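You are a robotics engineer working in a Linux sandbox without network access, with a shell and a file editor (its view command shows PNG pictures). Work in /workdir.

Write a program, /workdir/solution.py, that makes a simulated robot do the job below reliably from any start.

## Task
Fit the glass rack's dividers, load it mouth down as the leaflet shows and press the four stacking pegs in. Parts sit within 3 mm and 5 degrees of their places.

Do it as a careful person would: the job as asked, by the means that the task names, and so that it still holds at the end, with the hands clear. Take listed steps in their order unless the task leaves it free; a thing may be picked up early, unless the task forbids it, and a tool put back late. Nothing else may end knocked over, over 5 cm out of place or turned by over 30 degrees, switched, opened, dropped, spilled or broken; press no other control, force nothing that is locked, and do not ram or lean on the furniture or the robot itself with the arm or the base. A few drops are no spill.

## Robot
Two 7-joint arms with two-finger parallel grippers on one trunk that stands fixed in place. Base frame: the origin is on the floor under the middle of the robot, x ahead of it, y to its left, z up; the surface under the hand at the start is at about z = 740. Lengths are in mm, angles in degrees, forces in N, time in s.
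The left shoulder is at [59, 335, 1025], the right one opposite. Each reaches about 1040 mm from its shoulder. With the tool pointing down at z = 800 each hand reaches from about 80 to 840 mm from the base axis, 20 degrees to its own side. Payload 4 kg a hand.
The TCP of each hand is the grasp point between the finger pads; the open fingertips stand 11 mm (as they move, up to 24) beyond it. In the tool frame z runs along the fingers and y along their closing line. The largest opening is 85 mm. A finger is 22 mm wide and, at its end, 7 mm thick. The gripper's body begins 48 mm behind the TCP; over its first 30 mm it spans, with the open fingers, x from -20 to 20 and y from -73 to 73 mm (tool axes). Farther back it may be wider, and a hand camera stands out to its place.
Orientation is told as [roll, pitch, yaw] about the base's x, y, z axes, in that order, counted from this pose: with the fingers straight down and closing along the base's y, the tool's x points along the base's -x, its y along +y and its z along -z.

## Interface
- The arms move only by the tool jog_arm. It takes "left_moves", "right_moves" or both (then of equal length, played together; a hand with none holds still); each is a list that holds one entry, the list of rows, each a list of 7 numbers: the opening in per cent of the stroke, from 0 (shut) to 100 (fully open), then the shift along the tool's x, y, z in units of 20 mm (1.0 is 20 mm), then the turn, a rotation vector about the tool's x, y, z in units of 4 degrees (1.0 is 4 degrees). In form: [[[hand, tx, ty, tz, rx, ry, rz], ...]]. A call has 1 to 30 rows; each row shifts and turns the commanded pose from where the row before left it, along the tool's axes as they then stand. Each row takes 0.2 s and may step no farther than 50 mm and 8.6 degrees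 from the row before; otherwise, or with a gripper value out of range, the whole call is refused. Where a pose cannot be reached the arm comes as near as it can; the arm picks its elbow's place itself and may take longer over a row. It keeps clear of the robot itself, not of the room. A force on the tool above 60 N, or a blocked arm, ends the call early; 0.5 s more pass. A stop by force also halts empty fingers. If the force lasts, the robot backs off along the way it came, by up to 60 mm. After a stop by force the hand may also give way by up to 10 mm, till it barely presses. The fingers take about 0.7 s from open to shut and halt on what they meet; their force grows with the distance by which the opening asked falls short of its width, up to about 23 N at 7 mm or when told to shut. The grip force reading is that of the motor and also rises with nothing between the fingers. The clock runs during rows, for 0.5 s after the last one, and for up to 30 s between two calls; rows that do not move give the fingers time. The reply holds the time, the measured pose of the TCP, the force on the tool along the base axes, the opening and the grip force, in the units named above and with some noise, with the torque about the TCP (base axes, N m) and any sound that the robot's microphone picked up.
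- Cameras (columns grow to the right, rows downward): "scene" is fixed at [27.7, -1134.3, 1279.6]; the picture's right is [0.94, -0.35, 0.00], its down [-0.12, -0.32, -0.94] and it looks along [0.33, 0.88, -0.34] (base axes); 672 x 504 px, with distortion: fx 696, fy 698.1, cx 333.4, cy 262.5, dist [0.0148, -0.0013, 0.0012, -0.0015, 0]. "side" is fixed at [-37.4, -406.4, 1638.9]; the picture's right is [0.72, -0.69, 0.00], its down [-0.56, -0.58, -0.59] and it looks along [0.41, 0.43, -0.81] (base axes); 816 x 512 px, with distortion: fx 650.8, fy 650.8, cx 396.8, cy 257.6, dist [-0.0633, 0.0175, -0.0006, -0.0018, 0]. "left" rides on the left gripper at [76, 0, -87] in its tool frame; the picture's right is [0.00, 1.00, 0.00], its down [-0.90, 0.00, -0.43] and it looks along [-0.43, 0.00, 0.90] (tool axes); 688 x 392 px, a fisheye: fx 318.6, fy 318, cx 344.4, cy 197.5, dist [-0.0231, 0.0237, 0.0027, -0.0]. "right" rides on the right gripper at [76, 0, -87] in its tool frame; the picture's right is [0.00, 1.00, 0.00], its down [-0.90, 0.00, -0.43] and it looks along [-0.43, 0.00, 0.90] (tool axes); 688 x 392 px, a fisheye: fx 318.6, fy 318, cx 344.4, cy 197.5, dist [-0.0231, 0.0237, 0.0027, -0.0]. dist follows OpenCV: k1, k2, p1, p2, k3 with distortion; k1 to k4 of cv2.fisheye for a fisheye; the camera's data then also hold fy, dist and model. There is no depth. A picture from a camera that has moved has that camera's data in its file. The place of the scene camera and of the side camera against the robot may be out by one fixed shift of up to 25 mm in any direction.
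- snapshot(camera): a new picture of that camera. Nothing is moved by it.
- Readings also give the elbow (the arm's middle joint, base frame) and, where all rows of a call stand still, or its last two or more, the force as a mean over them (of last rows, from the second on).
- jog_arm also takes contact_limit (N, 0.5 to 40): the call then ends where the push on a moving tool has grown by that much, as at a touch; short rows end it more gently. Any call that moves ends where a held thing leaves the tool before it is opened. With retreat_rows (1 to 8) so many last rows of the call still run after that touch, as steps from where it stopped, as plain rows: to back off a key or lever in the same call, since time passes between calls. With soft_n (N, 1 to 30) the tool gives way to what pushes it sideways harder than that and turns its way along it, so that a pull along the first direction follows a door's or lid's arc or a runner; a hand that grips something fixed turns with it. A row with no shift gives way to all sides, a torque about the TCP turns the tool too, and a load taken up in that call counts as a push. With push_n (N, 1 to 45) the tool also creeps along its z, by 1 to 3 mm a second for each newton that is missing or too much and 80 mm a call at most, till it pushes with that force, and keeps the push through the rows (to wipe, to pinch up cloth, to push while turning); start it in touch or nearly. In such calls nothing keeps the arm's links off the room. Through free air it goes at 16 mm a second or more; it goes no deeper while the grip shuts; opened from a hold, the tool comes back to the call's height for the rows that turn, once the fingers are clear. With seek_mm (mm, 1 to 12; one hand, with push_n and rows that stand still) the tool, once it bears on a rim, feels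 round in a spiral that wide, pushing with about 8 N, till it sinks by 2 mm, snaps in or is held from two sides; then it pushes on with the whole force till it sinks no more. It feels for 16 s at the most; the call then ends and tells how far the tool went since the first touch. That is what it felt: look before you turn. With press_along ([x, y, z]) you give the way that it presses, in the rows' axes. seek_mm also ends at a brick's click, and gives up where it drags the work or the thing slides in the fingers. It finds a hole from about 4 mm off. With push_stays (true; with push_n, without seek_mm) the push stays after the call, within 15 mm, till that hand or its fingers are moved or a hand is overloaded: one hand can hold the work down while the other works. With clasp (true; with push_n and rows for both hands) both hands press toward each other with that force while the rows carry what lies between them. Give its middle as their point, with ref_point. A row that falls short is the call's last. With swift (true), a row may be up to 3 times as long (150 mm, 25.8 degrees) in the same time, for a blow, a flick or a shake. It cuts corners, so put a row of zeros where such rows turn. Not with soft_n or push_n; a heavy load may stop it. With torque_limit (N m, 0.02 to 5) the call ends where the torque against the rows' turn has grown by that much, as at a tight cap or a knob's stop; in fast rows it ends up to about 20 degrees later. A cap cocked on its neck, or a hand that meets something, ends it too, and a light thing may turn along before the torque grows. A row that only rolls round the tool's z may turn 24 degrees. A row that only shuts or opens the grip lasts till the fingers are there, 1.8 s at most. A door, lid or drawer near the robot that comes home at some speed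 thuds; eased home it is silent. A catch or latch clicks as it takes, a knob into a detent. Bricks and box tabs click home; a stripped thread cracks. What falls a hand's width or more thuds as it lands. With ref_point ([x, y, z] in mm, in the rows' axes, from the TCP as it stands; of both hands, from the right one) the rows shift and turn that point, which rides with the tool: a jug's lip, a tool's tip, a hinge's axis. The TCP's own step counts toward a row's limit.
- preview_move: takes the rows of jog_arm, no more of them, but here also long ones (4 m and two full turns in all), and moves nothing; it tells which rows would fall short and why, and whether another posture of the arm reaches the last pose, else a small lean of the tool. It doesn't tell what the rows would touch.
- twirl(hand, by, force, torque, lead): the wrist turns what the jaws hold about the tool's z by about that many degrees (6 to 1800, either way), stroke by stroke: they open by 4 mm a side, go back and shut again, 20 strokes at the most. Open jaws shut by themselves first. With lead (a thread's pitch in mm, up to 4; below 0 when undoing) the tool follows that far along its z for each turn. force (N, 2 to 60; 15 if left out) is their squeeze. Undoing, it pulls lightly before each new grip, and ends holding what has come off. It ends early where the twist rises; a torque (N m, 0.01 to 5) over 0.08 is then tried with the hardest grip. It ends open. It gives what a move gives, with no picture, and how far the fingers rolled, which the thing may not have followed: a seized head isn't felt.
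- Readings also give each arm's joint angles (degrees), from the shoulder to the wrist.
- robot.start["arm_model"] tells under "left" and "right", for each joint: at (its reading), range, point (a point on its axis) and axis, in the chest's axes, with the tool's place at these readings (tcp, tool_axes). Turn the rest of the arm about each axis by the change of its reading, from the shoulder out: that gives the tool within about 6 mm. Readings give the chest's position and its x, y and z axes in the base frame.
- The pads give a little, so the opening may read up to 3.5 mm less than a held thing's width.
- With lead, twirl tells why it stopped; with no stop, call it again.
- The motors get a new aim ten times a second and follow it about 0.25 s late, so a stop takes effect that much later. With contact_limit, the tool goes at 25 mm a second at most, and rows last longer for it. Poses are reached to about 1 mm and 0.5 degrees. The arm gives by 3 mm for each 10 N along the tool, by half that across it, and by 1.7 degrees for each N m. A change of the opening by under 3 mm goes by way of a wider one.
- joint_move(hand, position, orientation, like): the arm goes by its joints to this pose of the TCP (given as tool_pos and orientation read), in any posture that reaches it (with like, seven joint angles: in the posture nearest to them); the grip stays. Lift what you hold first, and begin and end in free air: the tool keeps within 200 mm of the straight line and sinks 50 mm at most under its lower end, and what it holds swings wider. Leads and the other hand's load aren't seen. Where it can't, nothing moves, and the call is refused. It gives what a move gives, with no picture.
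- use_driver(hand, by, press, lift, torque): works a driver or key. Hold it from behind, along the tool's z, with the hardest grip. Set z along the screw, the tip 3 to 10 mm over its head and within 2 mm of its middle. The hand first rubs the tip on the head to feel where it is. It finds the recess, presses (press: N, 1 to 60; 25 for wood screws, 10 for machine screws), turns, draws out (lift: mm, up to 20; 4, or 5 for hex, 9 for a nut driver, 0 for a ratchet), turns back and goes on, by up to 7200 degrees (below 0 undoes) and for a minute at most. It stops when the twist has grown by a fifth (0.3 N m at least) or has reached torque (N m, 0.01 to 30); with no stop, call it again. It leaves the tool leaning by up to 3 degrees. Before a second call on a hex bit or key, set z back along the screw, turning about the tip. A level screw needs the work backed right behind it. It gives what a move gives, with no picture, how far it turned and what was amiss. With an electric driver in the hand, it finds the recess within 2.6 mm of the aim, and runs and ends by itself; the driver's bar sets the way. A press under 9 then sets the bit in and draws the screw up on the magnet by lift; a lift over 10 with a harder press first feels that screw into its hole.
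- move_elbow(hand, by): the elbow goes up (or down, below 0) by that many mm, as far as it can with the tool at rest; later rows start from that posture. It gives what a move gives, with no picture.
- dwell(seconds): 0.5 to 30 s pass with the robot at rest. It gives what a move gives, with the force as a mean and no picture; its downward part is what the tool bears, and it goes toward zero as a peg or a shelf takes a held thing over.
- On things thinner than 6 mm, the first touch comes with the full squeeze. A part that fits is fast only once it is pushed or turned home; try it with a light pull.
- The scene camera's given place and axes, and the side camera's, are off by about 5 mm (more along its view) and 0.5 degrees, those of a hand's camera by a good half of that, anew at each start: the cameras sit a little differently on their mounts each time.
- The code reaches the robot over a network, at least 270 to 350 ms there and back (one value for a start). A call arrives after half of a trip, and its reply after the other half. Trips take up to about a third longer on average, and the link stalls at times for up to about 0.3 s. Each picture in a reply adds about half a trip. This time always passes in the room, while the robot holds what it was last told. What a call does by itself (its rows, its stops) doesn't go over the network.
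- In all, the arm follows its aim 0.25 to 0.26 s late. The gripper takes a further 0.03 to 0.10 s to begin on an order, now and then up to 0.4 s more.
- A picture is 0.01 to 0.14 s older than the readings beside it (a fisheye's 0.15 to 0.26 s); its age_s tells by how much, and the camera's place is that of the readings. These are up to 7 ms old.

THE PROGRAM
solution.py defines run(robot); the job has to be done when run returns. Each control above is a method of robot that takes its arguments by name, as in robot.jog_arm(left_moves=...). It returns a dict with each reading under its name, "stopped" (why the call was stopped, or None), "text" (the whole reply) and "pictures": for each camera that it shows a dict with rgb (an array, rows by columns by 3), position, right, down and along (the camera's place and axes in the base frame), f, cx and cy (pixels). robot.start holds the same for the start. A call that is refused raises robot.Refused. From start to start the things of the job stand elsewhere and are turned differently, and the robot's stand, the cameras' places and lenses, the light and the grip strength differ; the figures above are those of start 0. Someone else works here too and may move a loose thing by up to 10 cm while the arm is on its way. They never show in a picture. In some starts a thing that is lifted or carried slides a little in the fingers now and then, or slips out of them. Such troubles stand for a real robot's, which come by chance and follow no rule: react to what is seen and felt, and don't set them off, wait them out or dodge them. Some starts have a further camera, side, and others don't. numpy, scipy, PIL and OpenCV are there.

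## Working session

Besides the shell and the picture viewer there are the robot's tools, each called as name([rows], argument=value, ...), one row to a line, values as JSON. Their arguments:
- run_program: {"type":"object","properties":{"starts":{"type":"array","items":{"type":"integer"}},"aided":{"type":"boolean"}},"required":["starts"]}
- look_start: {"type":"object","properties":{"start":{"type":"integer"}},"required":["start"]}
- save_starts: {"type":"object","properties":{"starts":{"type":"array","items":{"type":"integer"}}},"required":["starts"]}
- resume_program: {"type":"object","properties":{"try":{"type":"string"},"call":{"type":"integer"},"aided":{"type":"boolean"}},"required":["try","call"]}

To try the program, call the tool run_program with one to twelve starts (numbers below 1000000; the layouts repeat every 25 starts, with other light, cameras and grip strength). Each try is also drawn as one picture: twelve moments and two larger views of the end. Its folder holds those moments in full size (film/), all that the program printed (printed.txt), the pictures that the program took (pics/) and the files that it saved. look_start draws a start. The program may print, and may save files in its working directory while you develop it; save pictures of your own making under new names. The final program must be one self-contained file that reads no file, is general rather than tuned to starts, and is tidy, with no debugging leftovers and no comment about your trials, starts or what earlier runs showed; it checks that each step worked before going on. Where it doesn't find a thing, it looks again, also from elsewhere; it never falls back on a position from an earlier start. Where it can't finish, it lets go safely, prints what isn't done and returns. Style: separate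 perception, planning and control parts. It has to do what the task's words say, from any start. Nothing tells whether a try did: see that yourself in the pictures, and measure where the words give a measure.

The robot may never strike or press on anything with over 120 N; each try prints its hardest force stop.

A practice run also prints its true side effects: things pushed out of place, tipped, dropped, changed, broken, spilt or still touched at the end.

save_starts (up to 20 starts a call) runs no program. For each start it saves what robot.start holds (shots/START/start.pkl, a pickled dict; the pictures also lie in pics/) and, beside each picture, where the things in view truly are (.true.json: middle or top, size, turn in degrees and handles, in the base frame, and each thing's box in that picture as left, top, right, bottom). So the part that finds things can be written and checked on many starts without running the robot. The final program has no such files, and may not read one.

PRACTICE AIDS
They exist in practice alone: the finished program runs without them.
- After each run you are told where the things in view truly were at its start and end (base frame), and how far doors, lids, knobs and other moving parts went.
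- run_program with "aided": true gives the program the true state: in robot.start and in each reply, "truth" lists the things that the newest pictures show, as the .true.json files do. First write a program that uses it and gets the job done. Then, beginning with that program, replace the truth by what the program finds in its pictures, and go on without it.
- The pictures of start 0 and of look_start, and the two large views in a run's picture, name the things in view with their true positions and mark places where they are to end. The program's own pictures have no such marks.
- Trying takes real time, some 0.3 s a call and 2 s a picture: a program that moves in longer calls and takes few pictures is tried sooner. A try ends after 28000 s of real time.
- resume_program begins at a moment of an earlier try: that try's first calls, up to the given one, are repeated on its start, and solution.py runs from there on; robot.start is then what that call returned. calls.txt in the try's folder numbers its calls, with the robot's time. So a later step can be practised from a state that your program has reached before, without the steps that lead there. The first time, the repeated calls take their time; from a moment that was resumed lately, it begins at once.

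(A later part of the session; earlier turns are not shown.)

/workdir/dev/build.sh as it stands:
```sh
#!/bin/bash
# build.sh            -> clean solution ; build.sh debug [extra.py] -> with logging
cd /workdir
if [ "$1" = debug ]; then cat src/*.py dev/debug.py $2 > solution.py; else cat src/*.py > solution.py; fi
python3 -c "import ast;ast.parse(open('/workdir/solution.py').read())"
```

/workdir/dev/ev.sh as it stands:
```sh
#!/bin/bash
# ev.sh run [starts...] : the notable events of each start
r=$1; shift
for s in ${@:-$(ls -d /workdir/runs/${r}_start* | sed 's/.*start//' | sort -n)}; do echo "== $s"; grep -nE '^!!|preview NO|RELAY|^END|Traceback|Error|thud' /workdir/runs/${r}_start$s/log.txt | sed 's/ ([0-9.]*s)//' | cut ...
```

```bash
cd /workdir; dev/build.sh debug; W=170 N=60 dev/ev.sh 024 | grep -vE "no route|untwist|preview|TUMBLED|laid" | head -150
```

```text
== 0
61:!! EXAMINED [209.1 249.8 767.6] t0 f0.72 | [322.6 226.4 754.1] t88 f0.79 | [559.1 314.9 771.6] t0 f0.68 | [273.6 490.4 767.7] t3 f0.64
76:!! LAY True [465.6 515.2 742. ]
91:!! EXAMINED [530.7 294.7 771.2] t0 f0.88 | [465.5 531.5 742.4] t92 f0.98
94:RELAY PLAN left blue at [465.5 531.5 742.4] tilt 92 cost 100.4 skew 0 open 75 tool [410.5 531.9 760. ] [-0.  -0.1 -0.4] end None None
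106:!! HANDOVERS 8 (array([-52.7,  -7.1, 193.7]), array([36.8, 11.7,  9.8]), array([ 0. ,  0. , 52.4]))
177:END 2
== 2
54:!! LAY False [572.4 341.7 747.5]
69:!! EXAMINED [636.4 341.  771.3] t0 f0.89 | [551.6 343.  757.7] t64 f0.89
101:!! SHOVES 4 ('left', array([552.6, 457.4, 781.5]), array([552.3, 417.4, 781.5]))
110:!! SETBACK in choose_fetch : no blue divider was found where a hand can take it
121:!! EXAMINED [551.1 313.7 757.8] t64 f0.85
123:RELAY PLAN left blue at [551.1 313.7 757.8] tilt 64 cost 135.9 skew 0 open 69 tool [550.3 222.7 766.2] [  7.   -0.1 269.5] end None None
136:!! HANDOVERS 8 (array([-45.2,   1.3,  -2.7]), array([18.4, -4.7,  3.6]), array([-17. ,   0. ,  52.4]))
137:     #145 l t268.0 n30 [571.4  93.2 969.2] e [ -3.4  11.8 -11.1] [-23.   1. 112.] F [0.3 0.1 0.2] w 0.0   stopped in row 29 (left hand): the held thing left the tool;
138:!! SETBACK in hand_over : the blue divider slipped out of the fingers
153:!! EXAMINED [652.7  50.8 752.5] t64 f0.91
155:!! SHOVES 4 ('left', array([661.4, 165.4, 776.7]), array([659. , 133.5, 776.7]))
162:!! SETBACK in choose_fetch : no blue divider was found where a hand can take it
179:!! EXAMINED [650.9  29.6 769.9] t109 f0.61
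181:!! SHOVES 0 []
182:!! SETBACK in choose_fetch : no blue divider was found where a hand can take it
197:!! EXAMINED [651.8  29.9 751.7] t66 f0.89
199:!! SHOVES 0 []
200:!! SETBACK in choose_fetch : no blue divider was found where a hand can take it
216:!! EXAMINED [651.6  29.5 751.9] t66 f0.89
218:!! SHOVES 2 ('left', array([660.1, 146.7, 764.3]), array([656.4,  94.8, 764.3]))
226:!! SETBACK in choose_fetch : no blue divider was found where a hand can take it
245:!! EXAMINED [642.6   3.4 742.4] t90 f0.95
247:!! SHOVES 0 []
248:!! SETBACK in choose_fetch : no blue divider was found where a hand can take it
268:!! EXAMINED [642.6   3.  741.9] t90 f0.95
270:!! SHOVES 0 []
271:!! SETBACK in choose_fetch : no blue divider was found where a hand can take it
289:!! EXAMINED [642.6   2.9 742. ] t89 f0.96
291:!! SHOVES 0 []
292:!! SETBACK in choose_fetch : no blue divider was found where a hand can take it
307:!! EXAMINED [642.6   3.5 742.7] t90 f0.94
309:!! SHOVES 0 []
== 3
54:!! LAY False [529.5 345.8 746.6]
69:!! EXAMINED [594.1 352.8 771.1] t0 f0.91 | [508.6 346.7 757.5] t64 f0.93
97:!! SHOVES 4 ('left', array([513. , 463.6, 770.1]), array([511.9, 435.7, 770.1]))
104:!! SETBACK in choose_fetch : no blue divider was found where a hand can take it
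117:!! EXAMINED [508.1 326.5 757.8] t64 f0.91
119:RELAY PLAN left blue at [508.1 326.5 757.8] tilt 64 cost 125.0 skew 0 open 69 tool [504.8 238.6 766.5] [ 6.8 -0.2 87.9] end None None
128:!! SETBACK in fetch : the fingers did not close on the blue divider
145:!! EXAMINED [505.9 329.2 771.6] t0 f0.82
183:END 2
== 12
55:!! LAY False [566.7 289.5 747.7]
70:!! EXAMINED [630.4 295.9 771.1] t0 f0.89 | [544.9 289.9 757.6] t65 f0.89
101:!! SHOVES 4 ('left', array([545. , 407.4, 769.6]), array([544.9, 375.4, 769.6]))
109:!! SETBACK in choose_fetch : no blue divider was found where a hand can take it
122:!! EXAMINED [545.  266.2 757.8] t64 f0.87
124:RELAY PLAN left blue at [545.  266.2 757.8] tilt 64 cost 121.7 skew 0 open 70 tool [545.  178.2 766.1] [  7.1   0.  270. ] end None None
135:!! SETBACK in fetch : the fingers did not close on the blue divider
153:!! EXAMINED [544.8 271.  757.7] t64 f0.84
155:RELAY PLAN left blue at [544.9 271.  757.7] tilt 64 cost 136.4 skew 0 open 70 tool [544.9 177.  766.4] [  6.9   0.  270. ] end None None
167:!! SETBACK in fetch : the fingers did not close on the blue divider
179:!! FOUND blue [547.3 273.  770.9] tilt 0 fit 0.90
210:END 2
== 13
55:!! LAY False [577.2 406.  746.7]
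71:!! EXAMINED [641.8 406.8 771.1] t0 f0.89 | [557.5 408.  757.9] t64 f0.90
103:!! SHOVES 4 ('left', array([559.6, 522.5, 781.9]), array([558.9, 484.5, 781.9]))
111:!! SETBACK in choose_fetch : no blue divider was found where a hand can take it
122:!! EXAMINED [557.2 381.6 757.8] t64 f0.83
124:RELAY PLAN left blue at [557.2 381.6 757.8] tilt 64 cost 127.5 skew 0 open 70 tool [555.5 290.6 766.2] [  7.1  -0.1 268.9] end None None
135:!! HANDOVERS 8 (array([-45.5,   0.9,  -2.6]), array([18.4, -4.7,  3.6]), array([-17. ,   0. ,  52.4]))
136:     #147 l t272.0 n30 [575.6 105.5 967.1] e [-12.6 103.6 -73.8] [  6.   0. 269.] F [-1.6 -1.6  1.8] w 0.0   stopped in row 14 (left hand): the held thing left the to
137:!! SETBACK in hand_over : the blue divider slipped out of the fingers
153:!! EXAMINED [550.9 171.9 802.6] t91 f0.93
155:RELAY PLAN left blue at [550.9 171.9 802.6] tilt 91 cost 81.2 skew 0 open 75 tool [573.6 121.8 816. ] [  0.5  -1.  114.6] end None None
168:!! HANDOVERS 8 (array([-49.5,  19.3, 160.4]), array([ 34.7, -11.6, -20.9]), array([ 0. ,  0. , 52.4]))
211:END 2
== 16
52:!! LAY False [423.4 258.6 746.8]
67:!! EXAMINED [580.1 245.3 771. ] t0 f0.90 | [443.9 259.3 758.7] t61 f0.87
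98:!! SHOVES 4 ('left', array([444.6, 373.4, 783.9]), array([444.1, 321.4, 783.9]))
105:!! SETBACK in choose_fetch : no blue divider was found where a hand can take it
116:!! EXAMINED [442.6 219.  758.4] t62 f0.82
118:RELAY PLAN left blue at [442.6 219.  758.4] tilt 62 cost 118.6 skew 0 open 69 tool [442.7 128.  766.5] [ 6.9  0.  90. ] end None None
129:!! HANDOVERS 8 (array([-24.2,   3.3, -13.9]), array([ 37.9,  -8. , -17.6]), array([-10. ,   0. ,  52.4]))
172:END 2
== 17
54:!! LAY False [414.8 281.6 746.2]
69:!! EXAMINED [570.8 286.1 771.4] t0 f0.89 | [434.2 282.5 759.1] t62 f0.94
98:!! SHOVES 4 ('left', array([436.1, 167.4, 783.2]), array([435.3, 209.4, 783.2]))
105:!! SETBACK in choose_fetch : no blue divider was found where a hand can take it
116:!! EXAMINED [432.2 313.6 758.6] t63 f0.86
118:!! LOST peg [432.2 446.2 767.6]
119:!! FOUND peg [437.8 466.6 750.1] tilt 85 fit 0.49
120:RELAY PLAN left blue at [432.2 313.6 758.6] tilt 63 cost 117.5 skew 0 open 69 tool [431.3 401.6 766.7] [ -7.   -0.1 270.6] end None None
133:!! HANDOVERS 8 (array([-37. ,   5.1, 178.3]), array([26.8, -1.1,  1.6]), array([-10. ,   0. ,  52.4]))
135:!! SETBACK in hand_over : the blue divider slipped out of the fingers
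152:!! EXAMINED [433.  312.4 759.2] t63 f0.87
154:!! LOST peg [437.8 466.6 750.1]
155:RELAY PLAN left blue at [433.  312.4 759.2] tilt 63 cost 127.0 skew 0 open 69 tool [432.1 403.3 767.6] [ -6.7  -0.1 270.6] end None None
159:!! FOUND peg [372.6 165.7 771.7] tilt 0 fit 0.79
166:!! SETBACK in fetch : the fingers did not close on the blue divider
183:!! EXAMINED [434.3 310.9 771.9] t0 f0.76
216:END 2
== 38
54:!! LAY True [519.3 629.7 742. ]
70:!! EXAMINED [641.5 406.8 771.3] t0 f0.90 | [520.  611.1 742.3] t88 f0.95
72:RELAY PLAN left blue at [520.  611.1 742.4] tilt 88 cost 101.5 skew 0 open 75 tool [575.  609.9 760. ] [ -0.   -0.2 178.8] end None None
82:!! SETBACK in fetch : the fingers did not close on the blue divider
89:RELAY PLAN left blue at [519.9 611.  742.7] tilt 89 cost 101.2 skew 0 open 75 tool [574.7 610.  761.3] [ -0.   -0.4 178.9] end None None
102:!! HANDOVERS 8 (array([-55.5,   8.5, 177.9]), array([33.8,  2.4, -6.7]), array([-10. ,   0. ,  52.4]))
180:END 2
== 62
54:!! LAY False [566.4 289.1 746.9]
69:!! EXAMINED [630.4 295.2 771.1] t0 f0.89 | [546.5 289.3 757.7] t64 f0.93
97:!! SHOVES 4 ('left', array([546.5, 404.3, 769.9]), array([546.5, 370.3, 769.9]))
104:!! SETBACK in choose_fetch : no blue divider was found where a hand can take it
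117:!! EXAMINED [546.6 260.  757.8] t64 f0.84
119:RELAY PLAN left blue at [546.7 260.  757.8] tilt 64 cost 123.4 skew 0 open 70 tool [546.7 178.  766.1] [  7.1   0.  270. ] end None None
132:!! HANDOVERS 8 (array([-27.6,  -0.8,  -2.9]), array([36.6, -6.3,  3.5]), array([17. ,  0. , 52.4]))
188:END 2
== 63
56:!! LAY False [577.2 424.2 745.9]
72:!! EXAMINED [640.9 406.9 771.3] t0 f0.91 | [558.5 424.6 758.2] t63 f0.93
106:!! SHOVES 4 ('left', array([561.2, 539.1, 782.2]), array([559.9, 485.1, 782.2]))
112:!! SETBACK in choose_fetch : no blue divider was found where a hand can take it
123:!! EXAMINED [558.2 383.2 758.1] t64 f0.84
125:RELAY PLAN left blue at [558.2 383.2 758.1] tilt 64 cost 127.6 skew 0 open 70 tool [556.2 292.3 766.7] [ 6.9 -0.2 88.7] end None None
136:!! SETBACK in fetch : the fingers did not close on the blue divider
154:!! EXAMINED [559.  384.  771.8] t0 f0.72
190:END 2
```

```bash
cd /workdir && cp -r src /tmp/src_024 && cat src/10_camera.py src/20_rack.py src/35_leaflet.py
```

```text
# ======================================================================================
# Perception
# ======================================================================================

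# The share of a model's edges that has to lie on the picture's.
RACK_FIT = 0.6
SURE_RACK_FIT = 0.8
FAINT_FIT = 0.3
GOOD_FIT = 0.45
DOUBTFUL_FIT = 0.55
SURE_FIT = 0.65


class View:
    """One picture of a hand's fisheye camera, with the camera's place and what hides the scene."""

    def __init__(self, picture, hand_solids, mount):
        self.rgb = np.ascontiguousarray(picture["rgb"])
        u, _, vt = np.linalg.svd(np.array([picture[k] for k in ("right", "down", "along")], float).T)
        self.told = Pose(np.array(picture["position"], float), u @ vt)
        self.focal = np.array([picture["f"], picture.get("fy", picture["f"])], float)
        self.centre = np.array([picture["cx"], picture["cy"]], float)
        self.lens = np.array(picture["dist"], float)
        self._tints = {}
        self.set_mount(mount)
        self.grey = self.rgb.astype(np.float32).mean(axis=2)
        self.clear = self._clear_of(hand_solids)
        self.cast = self._colour_cast()

    def set_mount(self, mount):
        """mount: the camera's true shift and turn on its hand, and the shift of all that its arm reads."""
        self.pose = (self.told @ Pose(np.array(mount[:3]), from_rotvec(mount[3:6]))).shifted(mount[6:])

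    def _colour_cast(self):
        """The camera's colour cast as this picture shows it; most of what it shows is grey."""
        plain = self.rgb[(self.clear > 0) & (self.rgb.min(axis=2) > 30) & (self.rgb.max(axis=2) < 245)][::7]
        plain = np.vstack([plain[np.ptp(plain, axis=1) < 0.3 * plain.max(axis=1)], np.ones(3)])
        return np.median(plain / plain.mean(axis=1, keepdims=True), axis=0)

    @cached_property
    def colour(self):
        return (self.rgb / self.cast).astype(np.float32)

    def tint(self, kind):
        """Two images of a kind's colour: how surely each pixel has it, from 0 to 1, and how much of it."""
        if HUES[kind] not in self._tints:
            images = self._hue(*HUES[kind]) if HUES[kind] else self._veil()
            self._tints[HUES[kind]] = [image.astype(np.float32) for image in images]
        return self._tints[HUES[kind]]

    def _hue(self, low, high):
        hue = cv2.cvtColor(self.colour / 255, cv2.COLOR_RGB2HSV)[..., 0]
        chroma = np.ptp(self.colour, axis=2) / (self.colour.max(axis=2) + 25)
        sure = np.clip(1 + np.minimum(hue - low, high - hue) / 6, 0, 1) * np.clip((chroma - 0.1) / 0.2, 0, 1)
        return sure, self.colour @ np.cos(np.radians((low + high) / 2 - np.array([0, 120, 240])))

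    def _veil(self):
        """Clear glass makes grey things slightly green; before vivid or glaring ones that cannot be told."""
        soft = cv2.GaussianBlur(self.colour, (0, 0), 1.5)
        green = soft @ np.array([-0.55, 1, -0.45]) / (soft.mean(axis=2) + 10)
        untold = (np.ptp(soft, axis=2) > 0.2 * soft.max(axis=2)) | (self.rgb.max(axis=2) > 250)
        return np.where(untold, 0.35, np.clip((green - 0.006) / 0.008, 0, 1)), green

    @cached_property
    def grain(self):
        """The way that edges run at each pixel, as a doubled angle's cosine and sine, faint edges included."""
        smooth = cv2.GaussianBlur(self.colour, (0, 0), 1.0)
        gx, gy = (cv2.Sobel(smooth, cv2.CV_32F, *axis, scale=0.125) for axis in ((1, 0), (0, 1)))
        xx, yy, xy = (gx * gx).mean(axis=2), (gy * gy).mean(axis=2), (gx * gy).mean(axis=2)
        return np.dstack([xx - yy, 2 * xy]) * (self.clear / (xx + yy + 1.5))[..., None]

    def _bend(self, theta):
        t2, k = theta * theta, self.lens
        return 1 + t2 * (k[0] + t2 * (k[1] + t2 * (k[2] + t2 * k[3])))

    def project(self, points):
        q = self.pose.local(points)
        r = np.maximum(np.hypot(q[..., 0], q[..., 1]), 1e-9)
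        theta = np.arctan2(r, q[..., 2])
        return q[..., :2] * (theta * self._bend(theta) / r)[..., None] * self.focal + self.centre

    def rays(self, pixels):
        m = (np.asarray(pixels, float) - self.centre) / self.focal
        bent = np.maximum(np.hypot(m[..., 0], m[..., 1]), 1e-9)
        theta = bent
        for _ in range(6):
            theta = bent / self._bend(theta)
        q = np.concatenate([m * (np.sin(theta) / bent)[..., None], np.cos(theta)[..., None]], -1)
        return q @ self.pose.R.T

    def on_level(self, pixels, z):
        d = self.rays(pixels)
        return self.pose.p + d * ((z - self.pose.p[2]) / np.minimum(d[..., 2], -1e-3))[..., None]

    def cover(self, solids, grow=0):
        """The mask of the pixels that these convex solids, each given by points, cover."""
        mask = np.zeros(self.rgb.shape[:2], np.uint8)
        for points in solids:
            if self.pose.local(points)[:, 2].min() > 1.0:
                hull = cv2.convexHull(np.round(self.project(points) * 8).astype(np.int32))
                cv2.fillConvexPoly(mask, hull, 1, shift=3)
        return cv2.dilate(mask, np.ones((2 * grow + 1,) * 2, np.uint8)) if grow else mask

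    def _clear_of(self, hand_solids):
        hidden = self.cover(hand_solids, grow=4)
        rows, cols = np.indices(hidden.shape)
        hidden[np.hypot(cols - self.centre[0], rows - self.centre[1]) > 338] = 1
        hidden[:2] = hidden[-2:] = 1
        return (1 - hidden).astype(np.float32)

    @staticmethod
    def sample(image, pixels):
        flat = np.asarray(pixels, np.float32).reshape(-1, 2)
        count, width = len(flat), 1024
        flat = np.vstack([flat, np.zeros((width - count % width, 2), np.float32)])
        values = cv2.remap(image, flat.reshape(-1, width, 2), None, cv2.INTER_LINEAR)
        return values.reshape(-1, *image.shape[2:])[:count].reshape(np.shape(pixels)[:-1] + image.shape[2:])

    def sees(self, points, obstacles=()):
        """Which of the points are in the picture and hidden by neither a hand nor an obstacle."""
        seen = self.sample(self.clear, self.project(points)) > 0.99
        if len(obstacles) and seen.any():
            lines = points[:, None] + unit(self.pose.p - points)[:, None] * np.arange(5.0, 130, 3.5)[:, None]
            for obstacle in obstacles:
                near = seen & (obstacle.distance(lines[:, 2::5]).min(axis=1) < 11)
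                seen[near] = obstacle.distance(lines[near]).min(axis=1) > 1.0
        return seen

    def normals(self, points, tangents, outward):
        """Pixels of edge points and the edges' normals in the picture, signed as outward."""
        pixels = self.project(points)
        along = unit(self.project(points + 0.5 * tangents) - pixels)
        normal = along[:, ::-1] * [1, -1]
        side = np.sum((self.project(points + 0.5 * outward) - pixels) * normal, axis=1)
        return pixels, normal * np.where(side < 0, -1, 1)[:, None]

    def edge_offsets(self, image, pixels, normals, reach, sign, least):
        """Searches along the normals for the nearest clear step of the image.

        sign is -1 where the image must fall along the normal, 1 where rise, 0 for either.
        Gives each step's offset in pixels and whether there is one.
        """
        steps = np.arange(-reach - 1.5, reach + 1.6, 0.5)
        line = pixels[:, None] + steps[None, :, None] * normals[:, None]
        beside = normals[:, None, ::-1] * [1, -1]
        profile = sum(self.sample(image, line + k * beside) for k in (-1, 0, 1)) / 3
        slope = profile[:, 4:] - profile[:, :-4]
        sign = np.broadcast_to(sign, len(pixels))[:, None]
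        slope = np.where(sign == 0, np.abs(slope), slope * sign)
        mid = slope[:, 1:-1]
        peak = (mid >= slope[:, :-2]) & (mid > slope[:, 2:]) & (mid > least)
        merit = peak * np.sqrt(np.maximum(mid, 0)) * np.exp(-0.5 * (steps[3:-3] / (0.7 * reach)) ** 2)
        best, rows = merit.argmax(axis=1), np.arange(len(pixels))
        a, b, c = (slope[rows, best + k] for k in range(3))
        offset = steps[3:-3][best] + 0.25 * (a - c) / np.minimum(a - 2 * b + c, -1e-9)
        free = self.sample(self.clear, line[:, [0, len(steps) // 2, -1]]).min(axis=1) > 0.99
        return offset, (merit[rows, best] > 0) & free


# ---- The rack

def rack_edges():
    """Points on the edges of the rack's top, their tangents and the way off the top face."""
    rows = []
    for quarter in range(4):
        Q = turn(EZ, 90 * quarter)
        side = []
        for s in np.arange(-90.0, 90.1, 4.0):
            if quarter == 2 and abs(s) < TAG_HALF + 3:
                continue
            if abs(abs(s) - GUIDE) > 8:
                side.append(([RACK_INNER, s, RACK_WALL], EY, -EX, 0))
            side.append(([RACK_OUTER, s, RACK_WALL], EY, EX, 1))
        for s in np.arange(-7.5, 7.6, 2.5):
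            side.append(([RACK_HALF, POST + s, RACK_TOP], EY, EX, 2))
            side.append(([POST + s, RACK_HALF, RACK_TOP], EX, EY, 2))
        for a in np.radians(np.arange(0, 360, 20)):
            out = np.array([np.cos(a), np.sin(a), 0])
            side.append(([POST, POST, RACK_TOP] + POST_HOLE * out, np.cross(EZ, out), -out, 3))
        rows += [(Q @ p, Q @ t, Q @ o, k) for p, t, o, k in side]
    return tuple(np.array(column) for column in zip(*rows))


RACK_POINTS, RACK_TANGENTS, RACK_OFF_TOP, RACK_EDGE_KIND = rack_edges()


def redness(rgb):
    r, g, b = np.moveaxis(rgb.astype(np.float32), -1, 0)
    return np.clip((r - np.maximum(g, b) - 1.5 * np.maximum(g - b, 0)) / (r + 20), 0, 1)


def search_rack(views):
    """The rack's rough pose, from where its rim and post holes fit a plan of the pictures best."""
    step, span = 2.0, 480.0
    middle = np.array([560.0, 0.0, TABLE + RACK_WALL])
    u, v = np.meshgrid(np.arange(-span, span, step), np.arange(-span, span, step))
    plans = []
    for view in views:
        pixels = view.project(middle + np.stack([u, v, 0 * u], -1))
        plans.append((view, view.sample(np.log(cv2.GaussianBlur(view.grey, (0, 0), 0.8) + 12), pixels),
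                      view.sample(view.clear, pixels)))
    rim, post = round((RACK_INNER + RACK_OUTER) / 2 / step), round(POST / step)
    best = (-np.inf, None)
    for yaw in np.arange(-45.0, 45.0, 2.0):
        warp = cv2.getRotationMatrix2D((span / step, span / step), yaw, 1.0)
        walls, holes = [np.zeros_like(u, np.float32) for _ in range(2)], np.zeros_like(u, np.float32)
        for view, grey, clear in plans:
            grey, clear = (cv2.warpAffine(a, warp, a.shape[::-1]) for a in (grey, clear))
            clear = cv2.erode(clear, np.ones((7, 7), np.uint8))
            eye = (view.pose.p - middle) @ turn(EZ, yaw)
            for axis, ahead in ((1, eye[0] > u), (0, eye[1] > v)):
                face = np.where(ahead, np.roll(grey, -3, axis), np.roll(grey, 3, axis))
                walls[axis] += np.tanh((grey - face) / 0.2) * clear
            ring = np.minimum.reduce([np.roll(grey, k, axis) for k in (-4, 4) for axis in (0, 1)])
            holes += np.clip((ring - grey) / 0.4, 0, 1) * clear
        score = sum(np.roll(cv2.blur(walls[axis], (1, 90) if axis else (90, 1)), k, axis)
                    for axis in (0, 1) for k in (-rim, rim))
        holes = cv2.dilate(holes, np.ones((3, 3), np.uint8))
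        score += 0.5 * sum(np.roll(holes, (j, k), (0, 1)) for j in (-post, post) for k in (-post, post))
        score[np.hypot(u, v) > span - 180] = -np.inf
        at = np.unravel_index(score.argmax(), score.shape)
        if score[at] > best[0]:
            x, y, _ = middle + turn(EZ, yaw) @ [u[at], v[at], 0]
            best = (score[at], level_pose(x, y, TABLE, yaw))
    return best[1]


def face_tag(views, rack):
    """The rack's pose turned so that the red tag is on its -x wall; None if no tag is seen."""
    along = np.arange(-TAG_HALF + 8, TAG_HALF - 7, 4.0)
    tag = np.array([[-RACK_OUTER + d, s, RACK_TOP] for s in along for d in (1.0, 3.0)])
    poses = [rack @ level_pose(0, 0, 0, 90 * quarter) for quarter in range(4)]
    red = [max(float(np.mean(redness(view.sample(view.rgb, view.project(pose.apply(tag))))
                             * view.sees(pose.apply(tag)))) for view in views) for pose in poses]
    second, first = sorted(red)[-2:]
    return poses[int(np.argmax(red))] if first > max(0.06, 2 * second) else None


def search_known_rack(views, known):
    """The rough pose of a rack that may have been moved; where its tag is not seen, it has not been turned round."""
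    rack = search_rack(views)
    return face_tag(views, rack) or level_pose(*rack.p, known.yaw + wrap(rack.yaw - known.yaw, 90))


def rack_matches(view, rack, reach, seen=True):
    """The model's edge points found in this view: indices, pixels, normals; and how many were sought."""
    points, off = rack.apply(RACK_POINTS), RACK_OFF_TOP @ rack.R.T
    pixels, normals = view.normals(points, RACK_TANGENTS @ rack.R.T, off)
    facing = np.sum(unit(view.pose.p - points) * off, axis=1)
    darker = (facing > 0.08) | (RACK_EDGE_KIND == 3)
    offset, found = view.edge_offsets(view.grey, pixels, normals, reach, np.where(darker, -1, 0), 7.0)
    sought = seen & view.sees(points) & (darker | (facing < -0.01))
    index = np.flatnonzero(found & sought)
    return index, (pixels + offset[:, None] * normals)[index], normals[index], int(sought.sum())


def rack_errors(view, rack, match):
    index, pixels, normals, _ = match
    return np.sum((view.project(rack.apply(RACK_POINTS[index])) - pixels) * normals, axis=1)


def fit_rack(views, rack, obstacles=(), reaches=(4, 2.5, 2)):
    """Refines the rack's pose. Gives it and the share of its sought edges that lie where it says."""
    seen = [view.sees(rack.apply(RACK_POINTS), obstacles) for view in views]
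    state = np.array([*rack.p[:2], rack.yaw])
    for reach in reaches:
        pose = level_pose(*state[:2], rack.p[2], state[2])
        matches = [rack_matches(view, pose, reach, s) for view, s in zip(views, seen)]
        if sum(len(m[0]) for m in matches) < 30:
            return rack, 0.0

        def errors(s):
            moved = level_pose(s[0], s[1], rack.p[2], s[2])
            return np.concatenate([rack_errors(v, moved, m) for v, m in zip(views, matches)])

        state = least_squares(errors, state, loss="cauchy", f_scale=reach / 5).x
    share = np.sum(np.abs(errors(state)) < 0.9) / sum(m[3] for m in matches)
    return level_pose(*state[:2], rack.p[2], state[2]), float(share)


def rack_shift(view, rack, span=12.0):
    """The shift and turn of the rack that lay its model best on this one view's edges."""
    smooth = np.log(cv2.GaussianBlur(view.grey, (0, 0), 1.3) + 12)
    slope = np.dstack([cv2.Sobel(smooth, cv2.CV_32F, *axis, scale=0.125) * view.clear for axis in ((1, 0), (0, 1))])
    off = RACK_OFF_TOP @ rack.R.T
    points = rack.apply(RACK_POINTS)
    _, normals = view.normals(points, RACK_TANGENTS @ rack.R.T, off)
    darker = (np.sum(unit(view.pose.p - points) * off, axis=1) > 0.08) | (RACK_EDGE_KIND == 3)
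    best = np.zeros(4)
    for step, reach in ((1.5, (span, span, 9, 1.5)), (0.75, (1.5, 1.5, 3, 0.75))):
        ranges = [np.arange(-r, r + 0.01, step * k) for r, k in zip(reach, (1, 1, 2, 1))]
        trials = best + np.array(list(itertools.product(*ranges)))
        swing = np.cross(EZ, points - rack.p) * np.pi / 180
        moved = points + trials[:, None, :3] + trials[:, None, 3:] * swing
        across = np.tanh(np.sum(view.sample(slope, view.project(moved)) * normals, axis=2) / 0.04)
        best = trials[np.where(darker, -across, 0.5 * np.abs(across)).sum(axis=1).argmax()]
    return best


def fit_mount(views, rack):
    """Finds how the camera truly sits on its hand, from views of the rack taken from several sides.

    Gives the mount, the rack's pose and the share of edges that fit in the worst view.
    """
    start = np.array([0, 0, 0, 0, 0, 0, *rack.p[:2], TABLE, rack.yaw, 0.0])
    spread = np.array([4, 4, 4, 0.5, 0.5, 0.5, 1e3, 1e3, 0.6, 1e3, 0.5])

    def place(s):
        for view in views:
            view.set_mount(np.append(s[:6], np.zeros(3)))
        return level_pose(*s[6:10])

    rack = place(start)
    seen = [level_pose(*(rack.p + shift[:3]), rack.yaw + shift[3]) for shift in (rack_shift(v, rack) for v in views)]
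    matches = [rack_matches(view, pose, 3) for view, pose in zip(views, seen)]
    state = start
    for reach in (3, 2.5, 2, 2):
        def each(s):
            pose = place(s)
            return [rack_errors(v, pose, m) + s[10] for v, m in zip(views, matches)]

        state = least_squares(lambda s: np.concatenate(each(s) + [(s - start) / spread]),
                              state, loss="soft_l1", f_scale=0.4).x
        pose = place(state)
        matches = [rack_matches(view, pose, reach) for view in views]
    share = min(np.sum(np.abs(e) < 0.9) / max(m[3], 1) for e, m in zip(each(state), matches))
    return state[:6], place(state), float(share)


# ---- The trays

def find_tray(views, guesses):
    """Lays a tray's outline on the step from its dark rim to the table, near one of the guesses."""
    shares = np.linspace(-0.9, 0.9, 15)
    out = np.repeat([EX, -EX, EY, -EY], len(shares), axis=0)
    outline = (out + np.tile(shares, 4)[:, None] * np.cross(EZ, out)) * [*TRAY_HALF, 0]
    greys = [np.log(view.grey + 12) for view in views]
    for step, reach in ((5.0, 9), (1.0, 4)):
        steps = step * np.arange(-reach, reach + 1)
        trials = [guess @ level_pose(x, y, 0, yaw) for guess in guesses
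                  for x, y, yaw in itertools.product(steps, steps, step * np.linspace(-0.8, 0.8, 5))]
        points = np.array([trial.apply(outline) for trial in trials])
        away = np.array([out @ trial.R.T for trial in trials])
        scores = np.zeros(len(trials))
        for view, grey in zip(views, greys):
            edge = points + TRAY_RIM * EZ * (np.sum((view.pose.p - points) * away, axis=2, keepdims=True) < 0)
            inner, outer = (view.project(edge + side * (1 + step / 2) * away) for side in (-1, 1))
            rise = np.tanh((view.sample(grey, outer) - view.sample(grey, inner)) / 0.7)
            scores += np.sum(rise * view.sample(view.clear, inner) * view.sample(view.clear, outer), axis=1)
        guesses = [trials[scores.argmax()]]
    return guesses[0]


# ---- The leaflet

def page_points(rows):
    return np.array([(a, b, 0.0) for a, b in rows])


def leaflet_contrast(views, poses):
    """How much darker than the paper round them the page's drawings look, for each pose of the leaflet."""
    a, b = PAGE_PLAN
    ink = page_points([(a + i, b + j) for i in (-24, 0, 24) for j in (-24, 0, 24)]
                      + [(-101 + i, 50 + j) for i in (-20, 0, 20) for j in (-8, 8)]
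                      + [(i, 128) for i in (-160, -142, -60, -42, 42, 58)])
    paper = page_points([(a + i, b + j) for i in (-44, 44) for j in (-22, 0, 22)]
                        + [(i, j) for i in (-185, -160, -38, -15, 20, 175) for j in (30, 70)]
                        + [(i, j) for i in (-100, 0, 125, 175) for j in (115, 150)])
    pages = [Leaflet(pose).page for pose in poses]
    origins, axes = np.array([page.p for page in pages]), np.array([page.R for page in pages])
    points = origins[:, None] + np.einsum("nij,mj->nmi", axes, np.vstack([ink, paper]))
    score = np.zeros(len(poses))
    for view in views:
        pixels = view.project(points)
        shade = view.sample(np.log(cv2.GaussianBlur(view.grey, (0, 0), 2.5) + 12), pixels)
        seen = view.sample(view.clear, pixels)
        white = np.sum((shade * seen)[:, len(ink):], axis=1) / np.maximum(seen[:, len(ink):].sum(axis=1), 1)
        darker = white[:, None] - shade
        score += np.sum((np.clip(darker, -0.4, 0.4) * seen)[:, :len(ink)], axis=1)
        score -= np.sum((np.minimum(np.abs(darker), 0.4) * seen)[:, len(ink):], axis=1) * 1.5
    return score / len(ink)


def leaflet_lines(views, poses):
    """How well the edges of the views run along the page's rules and borders, for each pose of the leaflet."""
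    across = [(a, b) for b in (PAGE_FOOT, 13.5, 101, 189) for a in np.arange(-190.0, 191, 20)]
    upward = [(a, b) for a in (-PAGE_HALF, -201.3, 0, 201.3, PAGE_HALF) for b in np.arange(20.0, 100, 8)]
    upward += [(a, b) for a in (-PAGE_HALF, -100.6, 0, 100.6, PAGE_HALF) for b in np.arange(110.0, 270, 16)]
    points, tangents = page_points(across + upward), np.array([EX] * len(across) + [EY] * len(upward))
    pages = [Leaflet(pose).page for pose in poses]
    here, ahead = (np.array([page.apply(p) for page in pages]) for p in (points, points + tangents))
    return sum(grain_along(view, here, ahead - here).mean(axis=1) for view in views)


def find_leaflet(views):
    """The leaflet, or None if the views don't show it."""
    def best(score, around, *ranges):
        poses = [level_pose(around.p[0] + x, around.p[1] + y, TABLE, around.yaw + yaw)
                 for x, y, yaw in itertools.product(*(np.arange(-r, r + 0.01, step) for r, step in ranges))]
        scores = score(views, poses)
        return poses[int(scores.argmax())], scores.max()

    pose, _ = best(leaflet_contrast, level_pose(680, 0, TABLE, 0), (200, 8), (240, 10), (12, 6))
    pose, contrast = best(leaflet_contrast, pose, (9, 3), (12, 3), (6, 2))
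    pose, _ = best(leaflet_lines, pose, (6, 1.5), (6, 1.5), (3, 1))
    return Leaflet(pose) if contrast > 0.12 else None


def read_plan(views, leaflet):
    """Which glass the leaflet's plan shows in each cell, keyed by the cell's x and y in the rack; None if unclear."""
    plan = {}
    for row, column in itertools.product((1, 0, -1), repeat=2):
        dot = page_points([PAGE_PLAN]) + PAGE_CELL * np.array([-column, row, 0]) + 2.5 * circle(6)
        points = leaflet.page.apply(dot)
        shares = {kind: max(np.mean(view.sample(view.tint(kind)[0], view.project(points)) * view.sees(points))
                            for view in views) for kind in ("green", "brass")}
        kind = max(shares, key=shares.get)
        plan[row * CELL, column * CELL] = kind if shares[kind] > 0.5 else "clear"
    return plan if all(list(plan.values()).count(kind) == COUNT[kind] for kind in GLASSES) else None
```

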